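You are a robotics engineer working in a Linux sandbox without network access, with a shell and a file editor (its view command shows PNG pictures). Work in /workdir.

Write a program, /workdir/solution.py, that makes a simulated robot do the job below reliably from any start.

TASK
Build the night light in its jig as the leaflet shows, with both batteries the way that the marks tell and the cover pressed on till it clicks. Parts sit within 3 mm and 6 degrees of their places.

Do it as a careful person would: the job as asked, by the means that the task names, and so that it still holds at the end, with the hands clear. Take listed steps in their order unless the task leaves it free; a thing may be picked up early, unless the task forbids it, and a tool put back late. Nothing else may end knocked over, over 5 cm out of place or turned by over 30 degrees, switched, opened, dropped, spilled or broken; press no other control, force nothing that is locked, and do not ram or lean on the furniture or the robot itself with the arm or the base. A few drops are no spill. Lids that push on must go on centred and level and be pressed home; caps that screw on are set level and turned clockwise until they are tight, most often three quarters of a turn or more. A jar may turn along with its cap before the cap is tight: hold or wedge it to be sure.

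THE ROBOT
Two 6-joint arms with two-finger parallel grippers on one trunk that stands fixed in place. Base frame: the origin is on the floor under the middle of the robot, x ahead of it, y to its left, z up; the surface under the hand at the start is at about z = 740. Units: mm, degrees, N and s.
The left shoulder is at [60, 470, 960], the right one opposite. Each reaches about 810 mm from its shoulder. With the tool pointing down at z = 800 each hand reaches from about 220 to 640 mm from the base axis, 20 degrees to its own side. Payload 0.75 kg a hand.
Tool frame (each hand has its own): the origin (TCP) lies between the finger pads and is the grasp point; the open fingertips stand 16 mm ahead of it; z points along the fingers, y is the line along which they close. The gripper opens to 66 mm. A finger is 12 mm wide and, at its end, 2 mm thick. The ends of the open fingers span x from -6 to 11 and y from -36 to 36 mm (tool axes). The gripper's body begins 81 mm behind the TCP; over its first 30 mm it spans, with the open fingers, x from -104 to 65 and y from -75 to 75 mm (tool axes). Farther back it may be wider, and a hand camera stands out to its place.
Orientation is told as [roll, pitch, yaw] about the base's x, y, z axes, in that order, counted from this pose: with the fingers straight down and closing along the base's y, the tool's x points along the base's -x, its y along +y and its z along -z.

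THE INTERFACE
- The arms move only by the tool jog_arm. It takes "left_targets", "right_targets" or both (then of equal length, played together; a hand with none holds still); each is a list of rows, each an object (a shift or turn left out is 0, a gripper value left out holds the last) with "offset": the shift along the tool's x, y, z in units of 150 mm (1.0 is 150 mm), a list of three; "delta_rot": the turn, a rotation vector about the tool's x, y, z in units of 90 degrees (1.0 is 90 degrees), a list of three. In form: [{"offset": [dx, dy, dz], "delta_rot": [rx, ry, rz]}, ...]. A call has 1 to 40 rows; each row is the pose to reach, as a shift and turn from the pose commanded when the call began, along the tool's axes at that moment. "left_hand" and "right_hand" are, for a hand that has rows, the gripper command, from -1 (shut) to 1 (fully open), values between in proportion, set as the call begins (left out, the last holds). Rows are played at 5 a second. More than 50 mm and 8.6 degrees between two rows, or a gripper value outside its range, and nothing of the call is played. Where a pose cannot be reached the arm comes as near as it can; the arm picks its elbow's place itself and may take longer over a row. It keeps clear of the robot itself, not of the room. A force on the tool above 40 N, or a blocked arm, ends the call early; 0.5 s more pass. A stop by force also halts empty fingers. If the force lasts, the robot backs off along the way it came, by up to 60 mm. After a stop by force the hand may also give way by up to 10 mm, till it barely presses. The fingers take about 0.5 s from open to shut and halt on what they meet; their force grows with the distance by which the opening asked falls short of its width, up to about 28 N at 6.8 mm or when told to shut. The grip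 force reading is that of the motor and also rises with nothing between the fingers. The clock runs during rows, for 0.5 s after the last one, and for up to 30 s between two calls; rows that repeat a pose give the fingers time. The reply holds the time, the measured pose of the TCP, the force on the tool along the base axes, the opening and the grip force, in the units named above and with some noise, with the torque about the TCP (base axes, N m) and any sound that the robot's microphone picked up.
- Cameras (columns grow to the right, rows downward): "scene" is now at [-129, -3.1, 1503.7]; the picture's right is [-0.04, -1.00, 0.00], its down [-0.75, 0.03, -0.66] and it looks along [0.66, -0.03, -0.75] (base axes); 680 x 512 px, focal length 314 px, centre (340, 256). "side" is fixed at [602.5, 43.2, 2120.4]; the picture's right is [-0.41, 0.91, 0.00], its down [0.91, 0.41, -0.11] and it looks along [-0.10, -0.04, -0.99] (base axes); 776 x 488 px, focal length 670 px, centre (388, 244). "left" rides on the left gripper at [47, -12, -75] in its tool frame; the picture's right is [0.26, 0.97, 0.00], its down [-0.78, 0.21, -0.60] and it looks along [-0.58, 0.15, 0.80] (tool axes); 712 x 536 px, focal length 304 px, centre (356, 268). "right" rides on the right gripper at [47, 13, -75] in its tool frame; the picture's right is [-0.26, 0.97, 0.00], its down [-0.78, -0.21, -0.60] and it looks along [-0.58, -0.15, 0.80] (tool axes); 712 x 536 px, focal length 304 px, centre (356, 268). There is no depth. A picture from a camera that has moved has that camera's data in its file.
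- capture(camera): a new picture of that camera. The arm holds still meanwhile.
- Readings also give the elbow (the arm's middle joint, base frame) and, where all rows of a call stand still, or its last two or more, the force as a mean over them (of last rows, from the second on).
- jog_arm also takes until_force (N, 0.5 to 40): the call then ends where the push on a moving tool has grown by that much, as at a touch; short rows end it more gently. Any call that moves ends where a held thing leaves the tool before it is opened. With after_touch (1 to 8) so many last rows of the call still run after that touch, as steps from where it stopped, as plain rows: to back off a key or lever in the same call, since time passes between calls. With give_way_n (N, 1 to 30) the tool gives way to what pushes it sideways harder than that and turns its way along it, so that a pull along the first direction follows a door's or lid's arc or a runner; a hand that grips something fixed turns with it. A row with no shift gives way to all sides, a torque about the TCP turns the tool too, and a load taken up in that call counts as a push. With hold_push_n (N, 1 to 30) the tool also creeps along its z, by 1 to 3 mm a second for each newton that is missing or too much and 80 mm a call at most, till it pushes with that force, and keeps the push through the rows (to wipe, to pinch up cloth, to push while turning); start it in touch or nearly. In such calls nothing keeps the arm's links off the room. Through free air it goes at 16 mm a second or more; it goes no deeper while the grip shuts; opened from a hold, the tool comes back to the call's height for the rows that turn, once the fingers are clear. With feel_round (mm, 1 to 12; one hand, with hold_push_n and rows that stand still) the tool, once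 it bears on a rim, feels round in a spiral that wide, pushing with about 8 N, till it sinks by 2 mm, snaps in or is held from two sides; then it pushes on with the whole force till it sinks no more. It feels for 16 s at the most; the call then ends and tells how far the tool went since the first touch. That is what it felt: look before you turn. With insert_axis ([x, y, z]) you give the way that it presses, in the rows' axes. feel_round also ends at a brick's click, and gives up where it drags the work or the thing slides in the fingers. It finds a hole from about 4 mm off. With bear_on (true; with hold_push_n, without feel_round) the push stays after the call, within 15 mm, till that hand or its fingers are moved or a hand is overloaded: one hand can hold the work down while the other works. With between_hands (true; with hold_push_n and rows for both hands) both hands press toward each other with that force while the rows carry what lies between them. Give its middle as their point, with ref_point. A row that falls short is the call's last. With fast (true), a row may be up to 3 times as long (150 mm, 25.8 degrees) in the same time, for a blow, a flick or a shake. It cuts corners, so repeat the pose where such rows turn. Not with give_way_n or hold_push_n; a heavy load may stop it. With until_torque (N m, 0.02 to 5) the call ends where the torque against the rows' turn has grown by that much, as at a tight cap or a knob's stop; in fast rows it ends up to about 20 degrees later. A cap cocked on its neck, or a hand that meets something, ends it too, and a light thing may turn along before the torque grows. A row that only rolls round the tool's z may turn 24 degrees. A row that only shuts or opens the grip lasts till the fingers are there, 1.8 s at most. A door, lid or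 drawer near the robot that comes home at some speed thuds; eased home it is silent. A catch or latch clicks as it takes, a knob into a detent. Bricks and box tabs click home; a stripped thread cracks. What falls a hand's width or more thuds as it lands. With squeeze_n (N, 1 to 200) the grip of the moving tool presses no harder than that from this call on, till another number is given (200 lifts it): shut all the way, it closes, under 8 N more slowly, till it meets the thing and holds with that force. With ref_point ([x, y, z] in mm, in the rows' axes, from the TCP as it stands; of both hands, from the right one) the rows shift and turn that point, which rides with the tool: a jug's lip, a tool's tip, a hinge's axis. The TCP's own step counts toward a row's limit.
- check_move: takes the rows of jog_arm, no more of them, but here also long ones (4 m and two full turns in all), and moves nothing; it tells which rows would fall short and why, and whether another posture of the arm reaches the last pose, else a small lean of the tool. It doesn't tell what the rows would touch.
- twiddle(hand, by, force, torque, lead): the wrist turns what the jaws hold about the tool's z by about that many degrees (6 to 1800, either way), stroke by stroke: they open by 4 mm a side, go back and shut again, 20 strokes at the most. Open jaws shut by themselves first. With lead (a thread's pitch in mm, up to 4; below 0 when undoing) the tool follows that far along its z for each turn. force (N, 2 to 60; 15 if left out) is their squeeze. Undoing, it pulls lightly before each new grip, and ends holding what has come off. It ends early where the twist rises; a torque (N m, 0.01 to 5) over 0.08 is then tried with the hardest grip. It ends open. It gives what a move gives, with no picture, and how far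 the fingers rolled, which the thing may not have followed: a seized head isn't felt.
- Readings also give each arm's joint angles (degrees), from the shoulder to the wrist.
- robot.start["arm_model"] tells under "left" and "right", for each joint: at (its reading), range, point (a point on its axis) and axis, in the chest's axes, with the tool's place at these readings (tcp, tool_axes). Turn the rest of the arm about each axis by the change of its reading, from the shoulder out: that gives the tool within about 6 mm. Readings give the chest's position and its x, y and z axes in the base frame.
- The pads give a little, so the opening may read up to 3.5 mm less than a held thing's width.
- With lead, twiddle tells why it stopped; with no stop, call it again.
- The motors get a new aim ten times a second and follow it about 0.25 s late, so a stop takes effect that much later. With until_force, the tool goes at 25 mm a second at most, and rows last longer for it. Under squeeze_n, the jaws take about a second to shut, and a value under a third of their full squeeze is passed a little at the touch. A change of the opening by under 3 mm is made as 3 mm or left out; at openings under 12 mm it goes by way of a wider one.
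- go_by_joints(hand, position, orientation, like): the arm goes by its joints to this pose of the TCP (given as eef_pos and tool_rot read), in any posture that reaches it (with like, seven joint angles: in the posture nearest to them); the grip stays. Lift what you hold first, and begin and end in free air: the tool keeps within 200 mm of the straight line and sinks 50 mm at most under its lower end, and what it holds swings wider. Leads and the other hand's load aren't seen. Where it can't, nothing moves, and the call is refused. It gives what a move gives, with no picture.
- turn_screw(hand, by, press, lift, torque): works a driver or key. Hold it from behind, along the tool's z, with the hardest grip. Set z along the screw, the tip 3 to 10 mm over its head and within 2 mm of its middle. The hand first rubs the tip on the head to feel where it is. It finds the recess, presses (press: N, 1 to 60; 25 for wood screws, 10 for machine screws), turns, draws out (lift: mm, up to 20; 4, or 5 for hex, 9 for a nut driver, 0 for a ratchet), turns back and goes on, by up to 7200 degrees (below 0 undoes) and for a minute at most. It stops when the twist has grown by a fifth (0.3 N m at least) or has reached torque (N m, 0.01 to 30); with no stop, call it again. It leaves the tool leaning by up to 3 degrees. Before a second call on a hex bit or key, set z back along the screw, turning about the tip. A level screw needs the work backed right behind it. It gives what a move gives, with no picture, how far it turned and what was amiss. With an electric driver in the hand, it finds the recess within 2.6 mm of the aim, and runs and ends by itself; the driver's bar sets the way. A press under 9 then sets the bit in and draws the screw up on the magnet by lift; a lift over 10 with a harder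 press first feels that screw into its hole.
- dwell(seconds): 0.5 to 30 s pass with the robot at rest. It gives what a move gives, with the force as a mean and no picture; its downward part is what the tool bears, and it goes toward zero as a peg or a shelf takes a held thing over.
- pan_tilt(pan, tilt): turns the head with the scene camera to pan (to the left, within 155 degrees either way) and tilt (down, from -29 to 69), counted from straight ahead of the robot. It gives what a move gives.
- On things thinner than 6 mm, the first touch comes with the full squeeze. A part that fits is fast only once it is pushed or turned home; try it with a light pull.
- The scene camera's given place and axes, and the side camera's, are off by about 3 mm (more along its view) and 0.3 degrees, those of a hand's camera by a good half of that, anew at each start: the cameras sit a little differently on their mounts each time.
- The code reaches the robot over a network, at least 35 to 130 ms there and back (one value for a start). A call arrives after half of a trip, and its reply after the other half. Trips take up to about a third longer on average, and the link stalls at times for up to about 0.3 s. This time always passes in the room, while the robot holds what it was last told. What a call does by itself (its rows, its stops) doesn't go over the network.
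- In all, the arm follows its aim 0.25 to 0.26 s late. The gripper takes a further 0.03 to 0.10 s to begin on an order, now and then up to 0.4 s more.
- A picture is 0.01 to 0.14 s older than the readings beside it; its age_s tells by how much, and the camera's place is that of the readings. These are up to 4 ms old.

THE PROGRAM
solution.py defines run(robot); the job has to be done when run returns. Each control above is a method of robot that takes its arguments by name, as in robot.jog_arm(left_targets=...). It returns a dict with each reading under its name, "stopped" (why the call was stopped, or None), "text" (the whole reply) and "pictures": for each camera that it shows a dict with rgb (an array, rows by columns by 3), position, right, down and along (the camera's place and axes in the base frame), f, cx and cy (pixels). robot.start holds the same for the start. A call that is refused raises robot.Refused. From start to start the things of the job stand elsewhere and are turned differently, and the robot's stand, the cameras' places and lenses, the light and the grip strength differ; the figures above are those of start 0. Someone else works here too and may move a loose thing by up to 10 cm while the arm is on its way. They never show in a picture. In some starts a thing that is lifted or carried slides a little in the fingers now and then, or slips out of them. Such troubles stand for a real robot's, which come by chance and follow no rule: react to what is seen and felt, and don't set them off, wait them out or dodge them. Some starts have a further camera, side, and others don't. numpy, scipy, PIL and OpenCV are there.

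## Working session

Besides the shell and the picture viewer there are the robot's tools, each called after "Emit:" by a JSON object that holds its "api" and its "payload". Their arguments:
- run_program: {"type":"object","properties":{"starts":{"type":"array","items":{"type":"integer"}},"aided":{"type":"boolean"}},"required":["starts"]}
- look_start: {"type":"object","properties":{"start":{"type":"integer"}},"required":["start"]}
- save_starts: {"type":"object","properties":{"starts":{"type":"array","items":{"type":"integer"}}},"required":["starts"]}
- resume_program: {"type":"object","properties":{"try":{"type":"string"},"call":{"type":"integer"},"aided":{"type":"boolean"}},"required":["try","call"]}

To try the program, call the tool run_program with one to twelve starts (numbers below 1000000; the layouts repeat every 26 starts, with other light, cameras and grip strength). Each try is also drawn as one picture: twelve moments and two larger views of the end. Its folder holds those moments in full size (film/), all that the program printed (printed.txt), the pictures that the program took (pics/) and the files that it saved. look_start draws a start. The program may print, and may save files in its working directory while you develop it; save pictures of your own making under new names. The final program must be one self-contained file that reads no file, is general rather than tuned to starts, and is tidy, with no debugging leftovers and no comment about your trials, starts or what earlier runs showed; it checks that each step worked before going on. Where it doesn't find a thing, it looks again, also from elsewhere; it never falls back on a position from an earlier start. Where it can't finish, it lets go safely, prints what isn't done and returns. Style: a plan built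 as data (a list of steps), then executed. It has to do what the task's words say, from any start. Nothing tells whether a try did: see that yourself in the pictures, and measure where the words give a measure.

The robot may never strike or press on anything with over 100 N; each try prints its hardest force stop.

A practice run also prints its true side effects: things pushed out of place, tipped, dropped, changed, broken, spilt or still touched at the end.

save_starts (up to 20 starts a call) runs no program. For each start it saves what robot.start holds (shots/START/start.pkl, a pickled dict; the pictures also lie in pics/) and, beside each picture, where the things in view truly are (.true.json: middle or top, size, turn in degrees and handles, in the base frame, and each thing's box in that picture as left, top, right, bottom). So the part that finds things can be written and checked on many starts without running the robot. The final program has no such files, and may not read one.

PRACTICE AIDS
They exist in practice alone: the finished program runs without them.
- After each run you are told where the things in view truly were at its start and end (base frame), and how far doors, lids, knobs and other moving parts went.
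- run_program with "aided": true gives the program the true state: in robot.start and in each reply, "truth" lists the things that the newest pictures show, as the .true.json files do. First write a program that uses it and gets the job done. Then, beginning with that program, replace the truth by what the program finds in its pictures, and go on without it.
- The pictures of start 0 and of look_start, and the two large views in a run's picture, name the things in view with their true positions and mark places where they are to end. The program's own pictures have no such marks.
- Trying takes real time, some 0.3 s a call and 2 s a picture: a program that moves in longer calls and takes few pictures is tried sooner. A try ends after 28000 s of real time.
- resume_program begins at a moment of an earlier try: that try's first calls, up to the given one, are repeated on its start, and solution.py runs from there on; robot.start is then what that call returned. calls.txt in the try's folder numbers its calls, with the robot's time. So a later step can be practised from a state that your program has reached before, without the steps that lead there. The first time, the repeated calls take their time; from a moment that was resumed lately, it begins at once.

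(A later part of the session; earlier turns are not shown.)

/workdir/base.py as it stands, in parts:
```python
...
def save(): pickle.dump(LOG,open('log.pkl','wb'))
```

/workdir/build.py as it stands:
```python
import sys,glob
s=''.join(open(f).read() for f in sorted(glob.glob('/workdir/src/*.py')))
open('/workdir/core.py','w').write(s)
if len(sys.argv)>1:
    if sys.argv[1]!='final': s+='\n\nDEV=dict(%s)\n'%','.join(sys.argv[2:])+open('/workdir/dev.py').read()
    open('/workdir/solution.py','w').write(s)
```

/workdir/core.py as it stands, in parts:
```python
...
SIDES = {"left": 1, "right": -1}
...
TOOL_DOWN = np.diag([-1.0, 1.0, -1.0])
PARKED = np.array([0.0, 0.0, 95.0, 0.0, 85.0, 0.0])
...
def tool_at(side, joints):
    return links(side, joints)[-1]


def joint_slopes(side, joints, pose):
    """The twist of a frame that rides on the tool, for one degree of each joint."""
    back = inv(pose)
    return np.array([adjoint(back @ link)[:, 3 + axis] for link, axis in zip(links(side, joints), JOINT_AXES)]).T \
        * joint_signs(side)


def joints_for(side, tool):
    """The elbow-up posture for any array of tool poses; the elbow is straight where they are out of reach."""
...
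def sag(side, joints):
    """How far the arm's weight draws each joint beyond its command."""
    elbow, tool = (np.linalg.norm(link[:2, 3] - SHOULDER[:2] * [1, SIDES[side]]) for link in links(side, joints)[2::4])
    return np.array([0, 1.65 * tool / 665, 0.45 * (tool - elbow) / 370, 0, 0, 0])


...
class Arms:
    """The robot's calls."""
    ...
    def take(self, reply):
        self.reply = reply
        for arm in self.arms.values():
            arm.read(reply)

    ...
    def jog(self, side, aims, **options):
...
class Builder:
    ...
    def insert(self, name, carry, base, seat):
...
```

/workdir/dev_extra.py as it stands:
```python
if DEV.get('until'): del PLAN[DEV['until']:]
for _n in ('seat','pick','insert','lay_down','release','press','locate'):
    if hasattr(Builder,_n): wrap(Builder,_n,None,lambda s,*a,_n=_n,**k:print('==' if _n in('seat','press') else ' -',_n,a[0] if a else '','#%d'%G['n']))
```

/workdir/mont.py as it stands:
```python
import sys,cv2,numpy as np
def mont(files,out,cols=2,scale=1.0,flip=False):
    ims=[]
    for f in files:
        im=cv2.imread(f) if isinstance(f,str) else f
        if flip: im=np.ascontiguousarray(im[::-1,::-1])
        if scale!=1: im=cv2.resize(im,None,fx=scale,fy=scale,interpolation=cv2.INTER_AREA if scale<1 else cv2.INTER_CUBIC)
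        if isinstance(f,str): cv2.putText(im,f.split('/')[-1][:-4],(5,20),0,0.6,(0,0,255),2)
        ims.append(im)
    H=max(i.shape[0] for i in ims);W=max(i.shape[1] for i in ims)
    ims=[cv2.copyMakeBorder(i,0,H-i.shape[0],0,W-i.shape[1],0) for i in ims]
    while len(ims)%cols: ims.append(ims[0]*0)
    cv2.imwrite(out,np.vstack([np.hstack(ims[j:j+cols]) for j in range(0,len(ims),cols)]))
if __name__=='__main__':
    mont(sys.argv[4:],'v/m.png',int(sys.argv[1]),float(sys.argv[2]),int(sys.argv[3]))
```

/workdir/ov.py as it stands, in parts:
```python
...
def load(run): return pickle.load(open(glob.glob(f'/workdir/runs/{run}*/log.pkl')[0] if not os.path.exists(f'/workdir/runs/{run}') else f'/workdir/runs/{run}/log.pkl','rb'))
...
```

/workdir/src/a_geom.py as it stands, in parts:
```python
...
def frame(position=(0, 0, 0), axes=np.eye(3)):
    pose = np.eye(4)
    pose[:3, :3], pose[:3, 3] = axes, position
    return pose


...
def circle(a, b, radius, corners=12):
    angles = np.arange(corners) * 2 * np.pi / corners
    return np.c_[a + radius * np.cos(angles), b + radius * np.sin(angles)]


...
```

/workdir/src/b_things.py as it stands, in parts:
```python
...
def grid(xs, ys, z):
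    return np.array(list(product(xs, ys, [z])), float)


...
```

View /workdir/v/m.png

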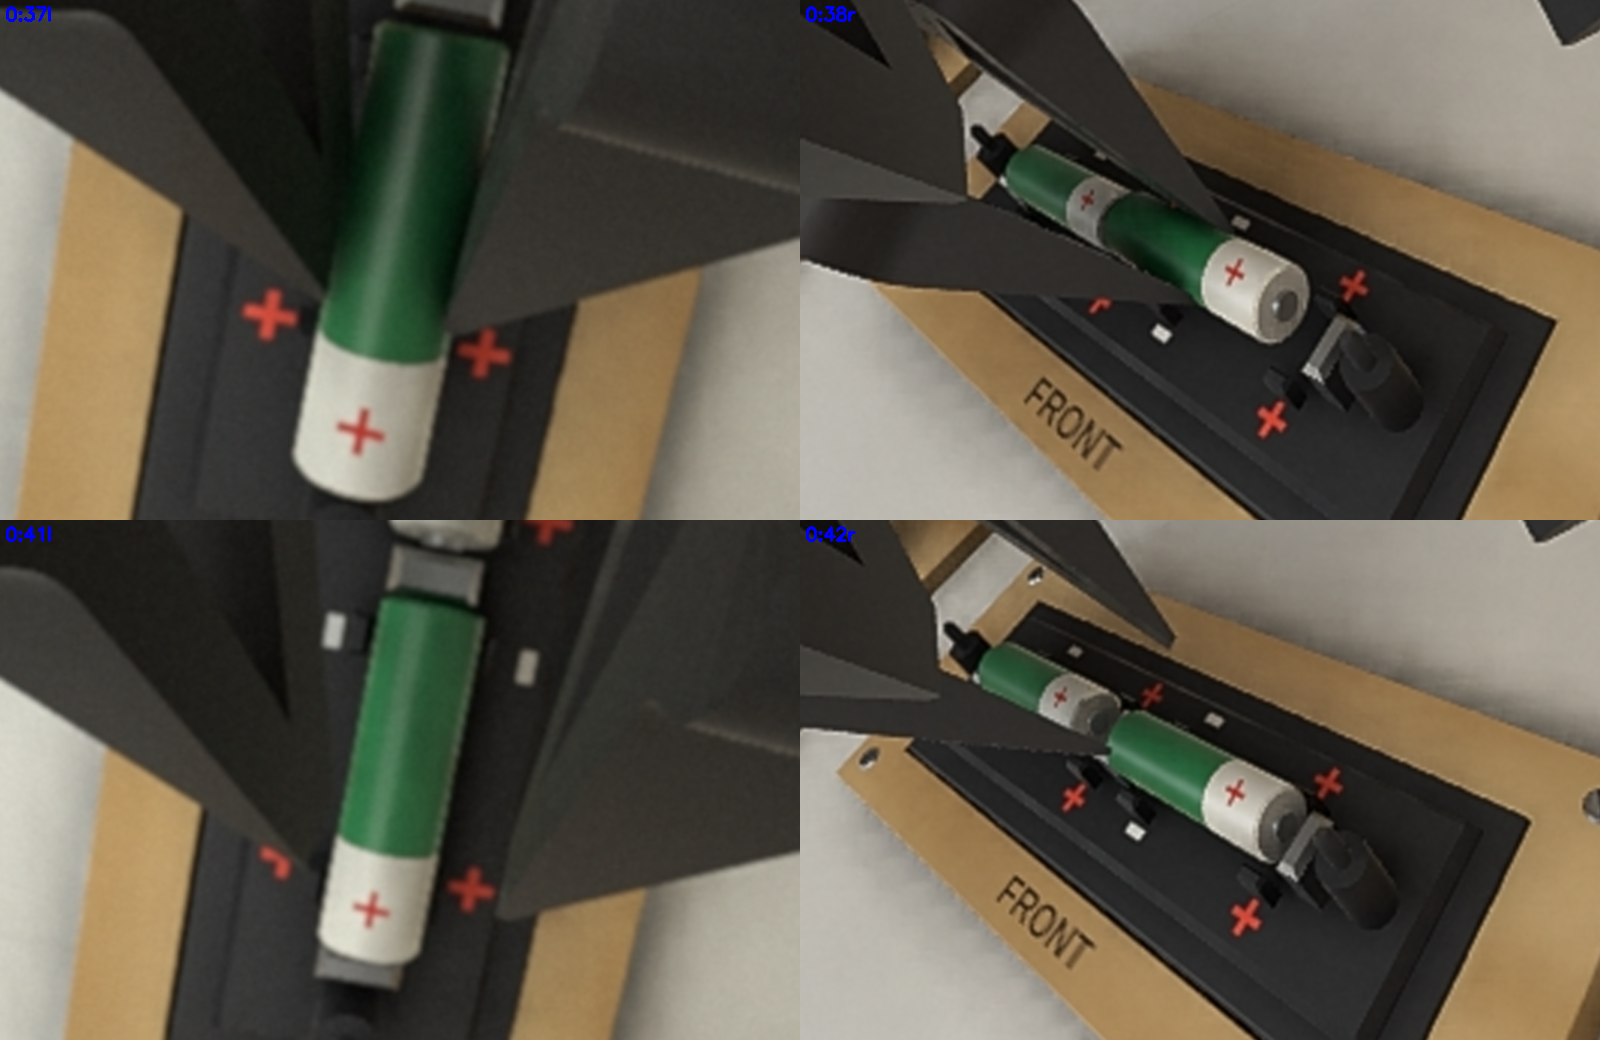

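```bash
cd /workdir && cat > an_n.py <<'E'
from ov import *
for run in sys.argv[1].split(','):
    L=load(run);C={c[0]:c for c in L['calls']}
    print(run,set(k for c in L['calls'] for k in c[3] if 'left' not in k and 'right' not in k))
    for n,side,q0,ch,q1,cmd in L['nudges']:
        if int(sys.argv[2])<=n<=int(sys.argv[3]):
            o=C[n][3];print(n,side[0],'ask',ch,'got',q1-q0,'lag',q1-cmd,'F',np.round(o[side+'_ft_force']),o['text'].split('t: ')[0][:60].strip())
E
python an_n.py 010_start0 42 72 | sed 's/  */ /g'; python an_n.py 010_start10 122 136| sed 's/  */ /g'; python - <<'E'
from ov import *
print(load('010_start0')['calls'][50][3]['text'])
E
```

```text
010_start0 {'text', 'truth', 'head pan, tilt', 'chest position', 't', 'chest axes', 'stopped'}
48 l ask [ 0. 0. 1.49 0.38 -2.64 -0.43] got [-0. -0.04 1.51 0.79 -1.98 -0.71] lag [0.14 2.02 0.28 0.22 0.57 0.01] F [ 10. -10. -3.] 
49 l ask [-0.09 0. 0. 0. -0.65 0. ] got [-0.11 -0.06 0.42 -0.01 -0.8 -0.1 ] lag [ 0.26 1.96 0.7 0.2 0.02 -0.1 ] F [10. -9. -4.] 
50 l ask [ 0. -0.05 0. 0. -0.45 0. ] got [-0.01 -0.38 0.06 -0.22 -0.65 0.3 ] lag [ 0.26 2.16 0.76 -0.01 -0.09 0.2 ] F [ 11. -10. -5.] 
51 l ask [ 0. 0. 0.73 0.27 -0.68 -0.39] got [ 0.01 -0.16 1.3 0.32 -0.39 -0.09] lag [0.26 2. 0.84 0.02 0.32 0.47] F [-2. 2. -3.] 
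54 l ask [ 0. 0. 0.35 0. -1.58 -0.64] got [-0.05 -0.01 -0.02 0.1 -1.19 -0.68] lag [0.24 1.99 0.3 0.11 0.54 0.25] F [ 5. -6. -2.] 
55 l ask [ 0. 0. 0.44 0. -0.55 -0.19] got [-0. -0.04 0.03 0.02 -0.17 -0.6 ] lag [ 0.24 1.95 0.01 0.12 0.69 -0.13] F [ 3. -4. -2.] 
56 l ask [ 0. 0. 0.49 0. -0.47 0.4 ] got [-0.01 -0.02 0.46 0.01 -0.93 0. ] lag [ 0.23 1.94 0.1 0.13 0. -0.6 ] F [ 7. -6. -3.] 
57 l ask [ 0. -0.11 0.38 0. 0. 0.31] got [-0.01 0. -0. 0.01 0.2 0.01] lag [ 0.22 2.37 -0.27 0.14 0.21 -0.67] F [ 9. -9. -3.] 
60 l ask [0. 0. 0.29 0. 0. 0.42] got [-0.06 -0.03 0.28 -0.26 0.24 0.87] lag [ 0.21 2.34 -0.17 -0.11 0.41 -0.04] F [ 12. -11. -3.] 
61 l ask [ 0. 0. 0.31 0.36 -0.81 -0.76] got [ 0.01 -0.04 0.08 0.42 -0.36 -0.68] lag [ 0.22 2.3 -0.39 0.05 0.73 0.2 ] F [ 8. -7. -3.] 
62 l ask [ 0. 0. 0.31 0. -0.51 0. ] got [ 0. -0.04 0.07 0. -0.2 -0.02] lag [ 0.22 2.26 -0.55 0.05 0.76 0.18] F [10. -9. -3.] 
63 l ask [0. 0. 0.12 0. 0. 0. ] got [-0.02 0.01 0.41 0.01 -0.29 0.01] lag [ 0.2 2.27 -0.19 0.06 0.47 0.19] F [ 11. -12. -3.] 
66 l ask [ 0. 0. 0.64 0. -1.03 0.92] got [-0.07 -0.07 1.17 0.07 -1.59 0.6 ] lag [ 0.17 2.17 0.25 0.15 0.02 -0.63] F [ 12. -12. -4.] 
67 l ask [ 0. 0. 0.79 0. -1.63 -0.26] got [ 0. 0.02 0.5 0.03 -1.4 -0.5 ] lag [ 0.17 2.18 -0.2 0.17 0.59 -0.09] F [ 10. -11. -3.] 
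68 l ask [ 0. 0. 0.54 0. -0.65 0.25] got [ 0.01 -0.04 0.9 -0.02 -1.1 0.3 ] lag [ 0.18 2.14 0.25 0.15 -0. -0.39] F [ 11. -11. -4.] 
69 l ask [ 0. 0. 0.69 0. -1.23 0. ] got [-0.01 -0.04 0.32 -0.06 -0.71 0.32] lag [ 0.17 2.1 -0.23 0.09 0.79 -0.07] F [ 7. -8. -3.] 
70 l ask [ 0. 0. 0.61 0. -0.93 -0.55] got [-0.04 -0.04 0.3 -0.05 -0.57 -0.43] lag [ 0.13 2.06 -0.43 0.04 0.83 0.17] F [ 10. -10. -3.] 
71 l ask [ 0. 0. 0.53 0.39 -0.61 -0.24] got [-0.01 -0.21 0.6 0.02 -0.8 0. ] lag [ 0.12 1.85 -0.27 -0.36 0.43 0.34] F [ 11. -10. -1.] 
72 l ask [ 0. 0. 0.53 0.44 -0.61 -0.37] got [ 0. -0.28 0.79 0.01 -1.01 0.01] lag [ 0.13 1.57 -0.02 -0.56 0.14 0.57] F [ 11. -10. -2.] 
010_start10 {'truth', 'chest axes', 'heard', 'head pan, tilt', 'text', 'chest position', 't', 'stopped'}
124 l ask [ 0. 0.29 -0.15 0. 0. -0.17] got [ 0.07 0.33 -0.13 -0.62 -0.02 -0. ] lag [-0.36 0.76 0.74 -0.13 0.09 0.24] F [-11. 8. 4.] 
125 l ask [ 0.04 0.47 -0.46 0. 0. 0.43] got [ 0.09 0.41 -0.41 0.3 0.17 0.5 ] lag [-0.36 0.7 0.78 0.17 0.26 -0.44] F [-2. 1. 2.] 
126 l ask [ 0. 0.2 0. -0.32 -0.43 -0.21] got [ 0.01 -0.02 0.1 -0.2 -0.7 -0.51] lag [-0.36 0.49 0.88 0.38 -0.15 -0.16] F [ 3. -3. 2.] 
127 l ask [0. 0.22 0. 0. 0. 0. ] got [ 0.02 0.02 0.01 -0.2 0.01 0.01] lag [-0.34 0.35 0.89 0.18 -0.14 -0.16] F [-2. 2. 3.] 
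128 l ask [0.02 0.21 0. 0. 0. 0.21] got [ 0.01 0.12 0.04 -0.31 0.01 0.29] lag [-0.39 0.32 0.93 -0.13 -0.12 -0.41] F [-5. 4. 2.] 
129 l ask [ 0.06 0.36 -0.28 0. 0. 0.23] got [ 0.06 0.07 0.15 0.51 -0.11 0.01] lag [-0.39 0.05 1.19 0.39 -0.23 -0.68] F [-3. 3. 4.] 
130 l ask [ 0. 0.24 0. 0. -0.37 -0.52] got [ 0.03 0.2 -0.17 -0.18 -0.29 -0.38] lag [-0.36 0.1 1.02 0.21 0.09 0.15] F [-3. 3. 4.] 
131 l ask [0. 0.2 0. 0. 0. 0. ] got [ 0.02 0. -0.01 -0.05 -0.03 -0.02] lag [-0.34 -0.08 1. 0.16 0.06 0.13] F [-3. 4. 8.] 
132 l ask [0. 0.21 0. 0. 0. 0.21] got [-0. 0.03 -0.07 -0.02 0.04 -0.02] lag [-0.34 -0.2 0.93 0.14 0.1 -0.78] F [-12. 11. 8.] 
133 l ask [0. 0.21 0. 0. 0. 0.26] got [-0.09 0.34 -0.42 0.21 0.24 0.01] lag [-0.43 -0.02 0.51 0.35 0.34 -0.89] F [-12. 12. 10.] 
134 l ask [0. 0.23 0. 0. 0. 0.15] got [-0.02 0.04 -0.04 0.03 0.1 0.21] lag [-0.45 -0.24 0.47 0.38 0.44 -0.69] F [-11. 9. 10.] 
135 l ask [0. 0.22 0. 0. 0. 0. ] got [-0. 0.26 -0.18 -0.02 0.03 0.1 ] lag [-0.45 -0.14 0.29 0.35 0.46 -0.59] F [-9. 8. 10.] 
t: 107.7
left_eef_pos: [535.9, 38.5, 779.8]
left_tool_rot: [-23.0, 16.4, 81.6]
left_ft_force: [9.9, -8.4, 0.1]
left_torque: [0.04, 0.11, 0.02]
left_finger_gap: 12.7
left_finger_force: 27.6
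left_joint angles: [42.2, 54.3, 0.0, 61.6, -0.2, 36.1, 127.3]
left_elbow: [266.1, 283.0, 1086.9]
right_eef_pos: [555.6, -64.8, 855.8]
right_tool_rot: [22.3, -46.2, 59.8]
right_ft_force: [-2.8, -1.7, 2.1]
right_torque: [-0.06, 0.03, -0.03]
right_finger_gap: 66.0
right_finger_force: 0.1
right_joint angles: [27.0, 52.9, 0.0, 58.5, 55.5, 55.6, -70.3]
right_elbow: [305.0, -344.9, 1093.0]
left joints allow a turn about the tool's z of: [300.0, -40.0]
chest position: [0.1, 0.1, 960.1]
chest axes: [[1.0, 0.0, 0.0001], [0.0, 1.0, 0.0], [-0.0001, 0.0, 1.0]]
head pan, tilt: [0.0, 49.0]
```

```bash
cd /workdir && cat > an_t.py <<'E'
from ov import *
R=[]
for run in sys.argv[1].split(','):
    L=load(run);C={c[0]:c for c in L['calls']}
    print([(c[0],c[3]['heard']) for c in L['calls'] if c[3].get('heard')])
    for n,side,q0,ch,q1,cmd in L['nudges']:
        o=C[n][3];T=tool_at(side,q1);J=joint_slopes(side,q1,frame(T[:3,3]))
        F=np.array(o.get(side+'_mean force',o[side+'_ft_force']));M=np.array(o[side+'_torque'])
        tau=J[:3].T@F*57.3/1000+J[3:].T@M
        R.append(np.r_[q1-cmd-sag(side,q1),tau,q1,T[2,[0,1,2]]])
R=np.array(R);np.save('/tmp/R.npy',R)
import matplotlib;matplotlib.use('Agg');import matplotlib.pyplot as plt
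f,ax=plt.subplots(2,3,figsize=(15,8))
for j,a in enumerate(ax.flat):
    a.plot(R[:,j],R[:,6+j],'.');k=np.polyfit(R[:,j],R[:,6+j],1);a.set_title('j%d k=%.2f Nm/deg, zero at %.2f, rms %.2f deg'%(j,k[0],-k[1]/k[0],np.std(R[:,6+j]-np.polyval(k,R[:,j]))/abs(k[0])));a.grid()
plt.savefig('v/m.png',dpi=80)
E
python an_t.py 010_start0,010_start10
```

```text
[]
[(76, 'snap')]Traceback (most recent call last):
  File "/workdir/an_t.py", line 12, in <module>
    import matplotlib;matplotlib.use('Agg');import matplotlib.pyplot as plt
    ^^^^^^^^^^^^^^^^^
ModuleNotFoundError: No module named 'matplotlib'
```

View /workdir/v/m.png

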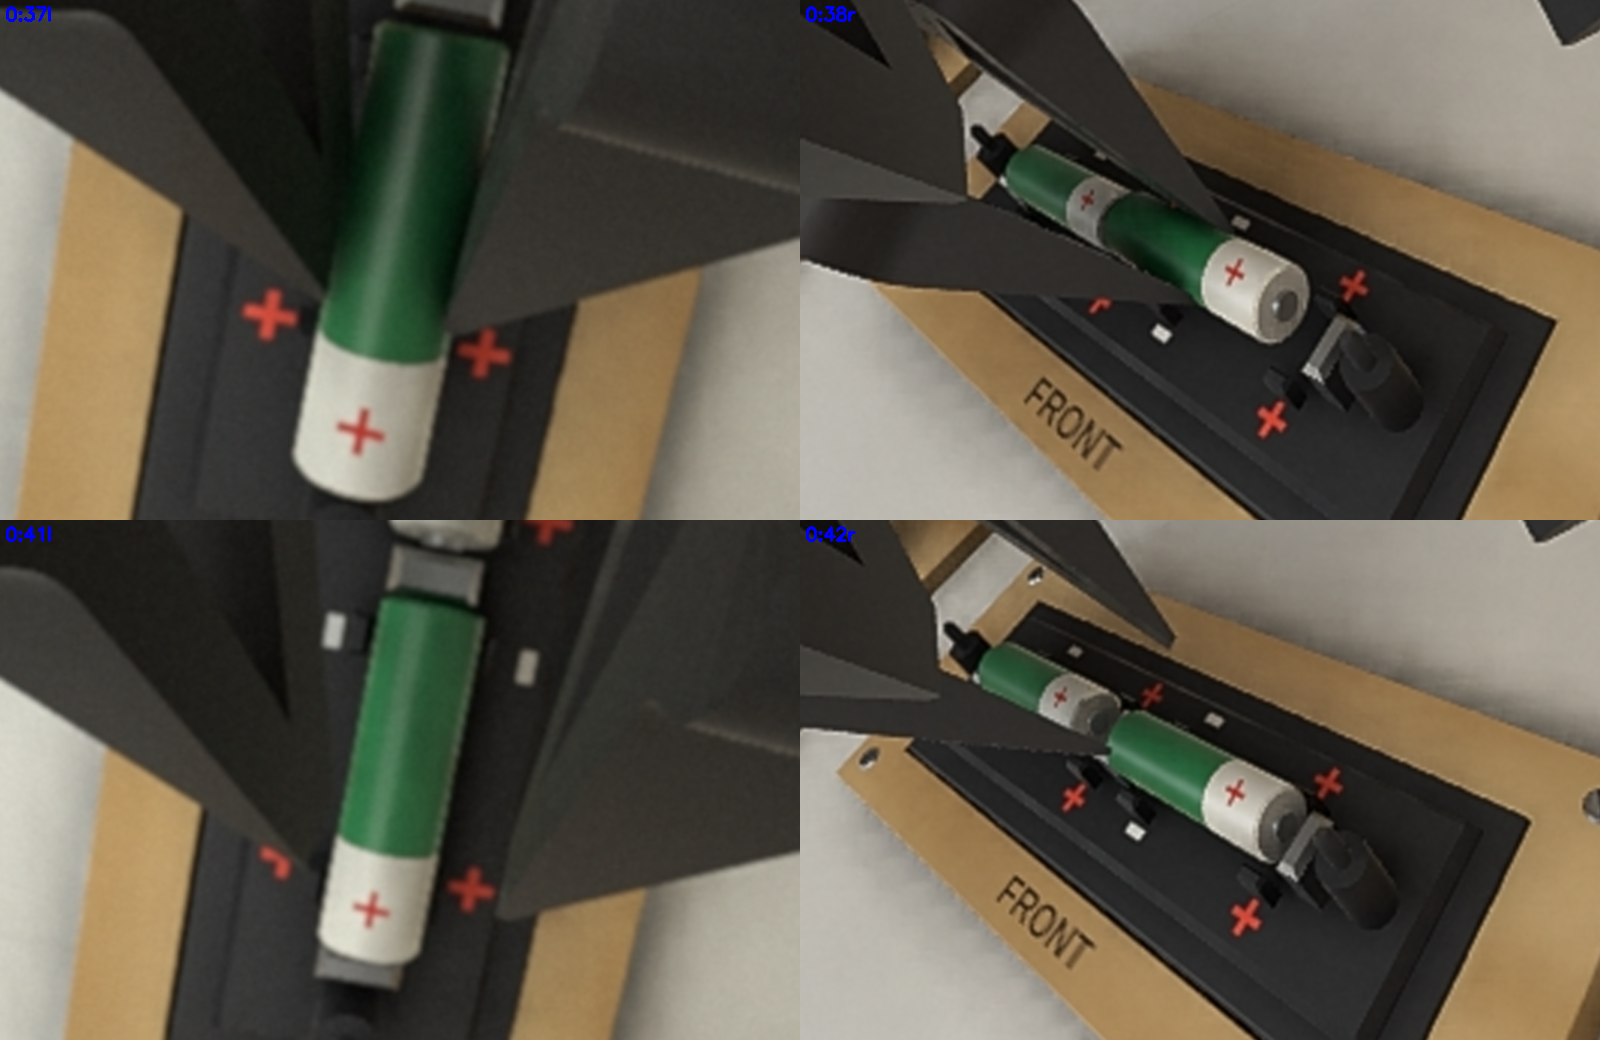

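```bash
cd /workdir && cat > plot.py <<'E'
import cv2,numpy as np
from mont import mont
COL=[(200,0,0),(0,0,220),(0,150,0),(0,140,220),(160,0,160),(100,100,100)]
def panel(series,title='',size=(480,320),line=False):
    W,H=size;im=np.full((H,W,3),255,np.uint8)
    xs=np.concatenate([s[0] for s in series]);ys=np.concatenate([s[1] for s in series])
    x0,x1,y0,y1=xs.min(),xs.max()+1e-9,ys.min(),ys.max()+1e-9
    P=lambda x,y:(int(40+(x-x0)/(x1-x0)*(W-50)),int(H-20-(y-y0)/(y1-y0)*(H-45)))
    def ticks(a,b):
        st=10**np.floor(np.log10((b-a)/3));st*=[1,2,5][int(np.searchsorted([7,15],(b-a)/st))];return np.arange(np.ceil(a/st)*st,b,st)
    for t in ticks(x0,x1): cv2.line(im,P(t,y0),P(t,y1),(225,)*3);cv2.putText(im,'%g'%round(t,3),(P(t,y0)[0]-10,H-5),0,0.4,(0,0,0))
    for t in ticks(y0,y1): cv2.line(im,P(x0,t),P(x1,t),(225,)*3);cv2.putText(im,'%g'%round(t,3),(0,P(x0,t)[1]+4),0,0.4,(0,0,0))
    for (x,y),c in zip(series,COL*5):
        for i in range(len(x)):
            cv2.circle(im,P(x[i],y[i]),2,c,-1)
            if line and i: cv2.line(im,P(x[i-1],y[i-1]),P(x[i],y[i]),c,1,cv2.LINE_AA)
    cv2.putText(im,title,(40,15),0,0.45,(0,0,0));return im
E
python - <<'E'
import numpy as np
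from plot import *
R=np.load('/tmp/R.npy');ims=[]
for j in range(6):
    k=np.polyfit(R[:,j],R[:,6+j],1);h=len(R)//2
    ims.append(panel([(R[:h,j],R[:h,6+j]),(R[h:,j],R[h:,6+j])],'j%d k=%.2f Nm/deg zero %.2f rms %.2f deg'%(j,k[0],-k[1]/k[0],np.std(R[:,6+j]-np.polyval(k,R[:,j]))/abs(k[0]))))
mont(ims,'v/m.png',3)
E
```

```text
(no output)
```

View /workdir/v/m.png

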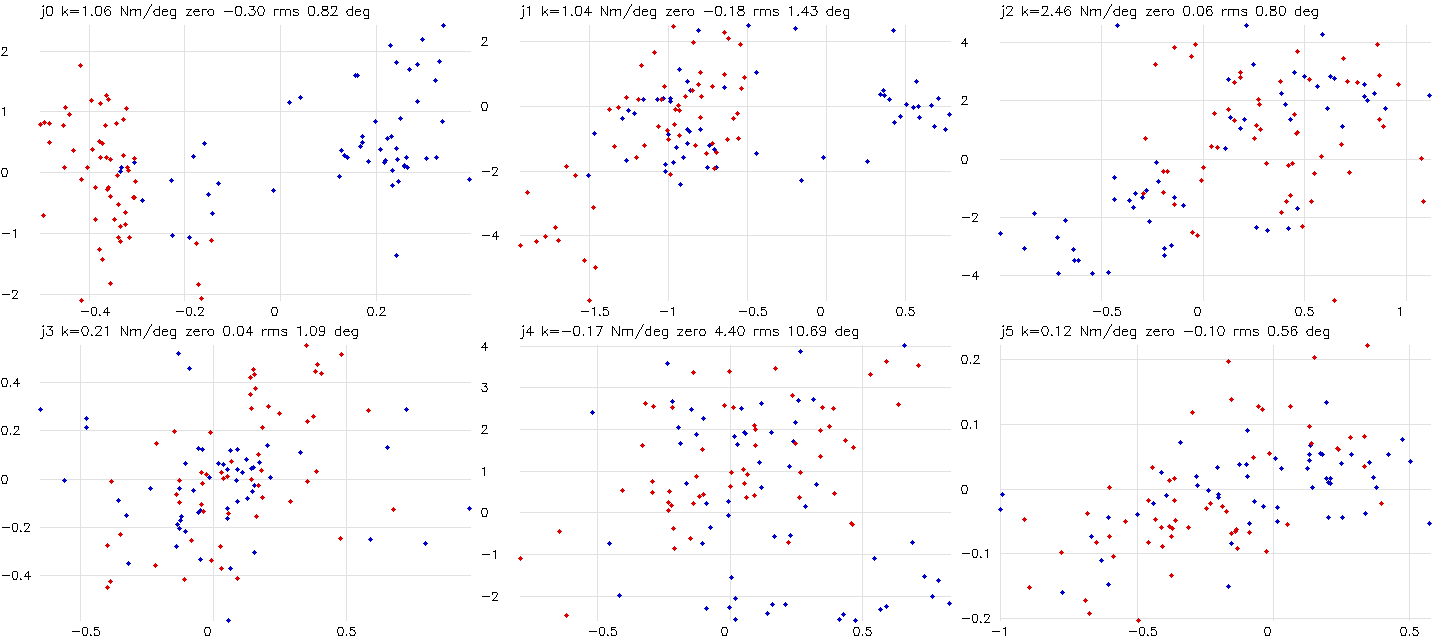

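```bash
cd /workdir && python build.py && cat core.py > solution.py && cat >> solution.py <<'E'
import pickle
def run(robot):
    A=Arms(robot);log=[]
    for s in SIDES: A.go(s,PARKED)
    s='left';q=np.array([42,52,55,20,45,60.]);A.go(s,q-[2,3,0,0,0,0]);A.go(s,q)
    cmd=joints_for(s,A[s].aim)
    def go(tag,c,mode):
        if mode=='jog': A.jog(s,tool_at(s,np.array([c])))
        else:
            aim=tool_at(s,c);ang=Rotation.from_matrix(aim[:3,:3]@TOOL_DOWN).as_euler('xyz',degrees=True)
            A.take(robot.go_by_joints(hand=s,position=aim[:3,3].tolist(),orientation=ang.tolist(),like=np.insert(c,2,0).tolist()));A[s].aim=aim
        log.append((tag,c.copy(),A[s].joints.copy(),dict((k,v) for k,v in A.reply.items() if k!='pictures')))
    for i in range(6): go('still',cmd,'jog')
    for j,st,n in ((0,0.06,16),(1,0.15,18),(2,0.12,18),(3,0.12,14),(4,0.12,14),(5,0.12,14)):
        for sg in (1,-1):
            for i in range(n): cmd[j]+=sg*st;go('jog%d'%j,cmd,'jog')
    for j,st,n in ((2,0.12,18),(4,0.12,14)):
        for sg in (1,-1):
            for i in range(n): cmd[j]+=sg*st;go('go%d'%j,cmd,'go')
    pickle.dump(log,open('log.pkl','wb'))
E
```

```text
(no output)
```

Emit:
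{"api": "run_program", "payload": {"starts": [0], "aided": true}}

```text
start 0: the program ran to its end; ended at 220 s after 262 calls; force stops 0; side effects: none; picture: runs/011_start0/film.png
truly, at the start (base frame, mm): light bar middle [550.0, 260.0, 759.0], turned -90.0 degrees; meadow pane middle [485.0, -250.0, 776.0], turned -90.0 degrees; mountain pane middle [550.0, -250.0, 795.0], turned -90.0 degrees; sun pane middle [615.0, -250.0, 814.0], turned -90.0 degrees; battery middle [443.0, 81.0, 747.0], turned 162.0 degrees; battery middle [453.0, 10.0, 747.0], turned -8.0 degrees; wooden cover middle [620.0, 260.0, 769.0], turned -89.0 degrees
truly, at the end (base frame, mm): light bar middle [550.0, 260.0, 759.0], turned -90.0 degrees; meadow pane middle [485.0, -250.0, 776.0], turned -90.0 degrees; mountain pane middle [550.0, -250.0, 795.0], turned -90.0 degrees; sun pane middle [615.0, -250.0, 814.0], turned -90.0 degrees; battery middle [443.0, 81.0, 747.0], turned 162.0 degrees; battery middle [453.0, 10.0, 747.0], turned -8.0 degrees; wooden cover middle [620.0, 260.0, 769.0], turned -89.0 degrees; night light chassis middle [540.0, 0.0, 764.0], turned -90.0 degrees; leaflet middle [876.0, -5.0, 873.0], turned -82.0 degrees
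```

```bash
cd /workdir && python - <<'E'
from plot import *
import pickle
L=pickle.load(open('runs/011_start0/log.pkl','rb'));ims=[]
for tag in dict.fromkeys(l[0] for l in L):
    q=np.array([l[2] for l in L if l[0]==tag]);c=np.array([l[1] for l in L if l[0]==tag]);x=np.arange(len(q))
    j=int(tag[-1]) if tag!='still' else 0
    ims.append(panel([(x,q[:,k]-q[0,k]) for k in range(6)]+[(x,c[:,j]-c[0,j])],tag+' (0 blue 1 red 2 green 3 orange 4 purple 5 grey)',(540,330),True))
mont(ims,'v/m.png',3)
E
```

```text
(no output)
```

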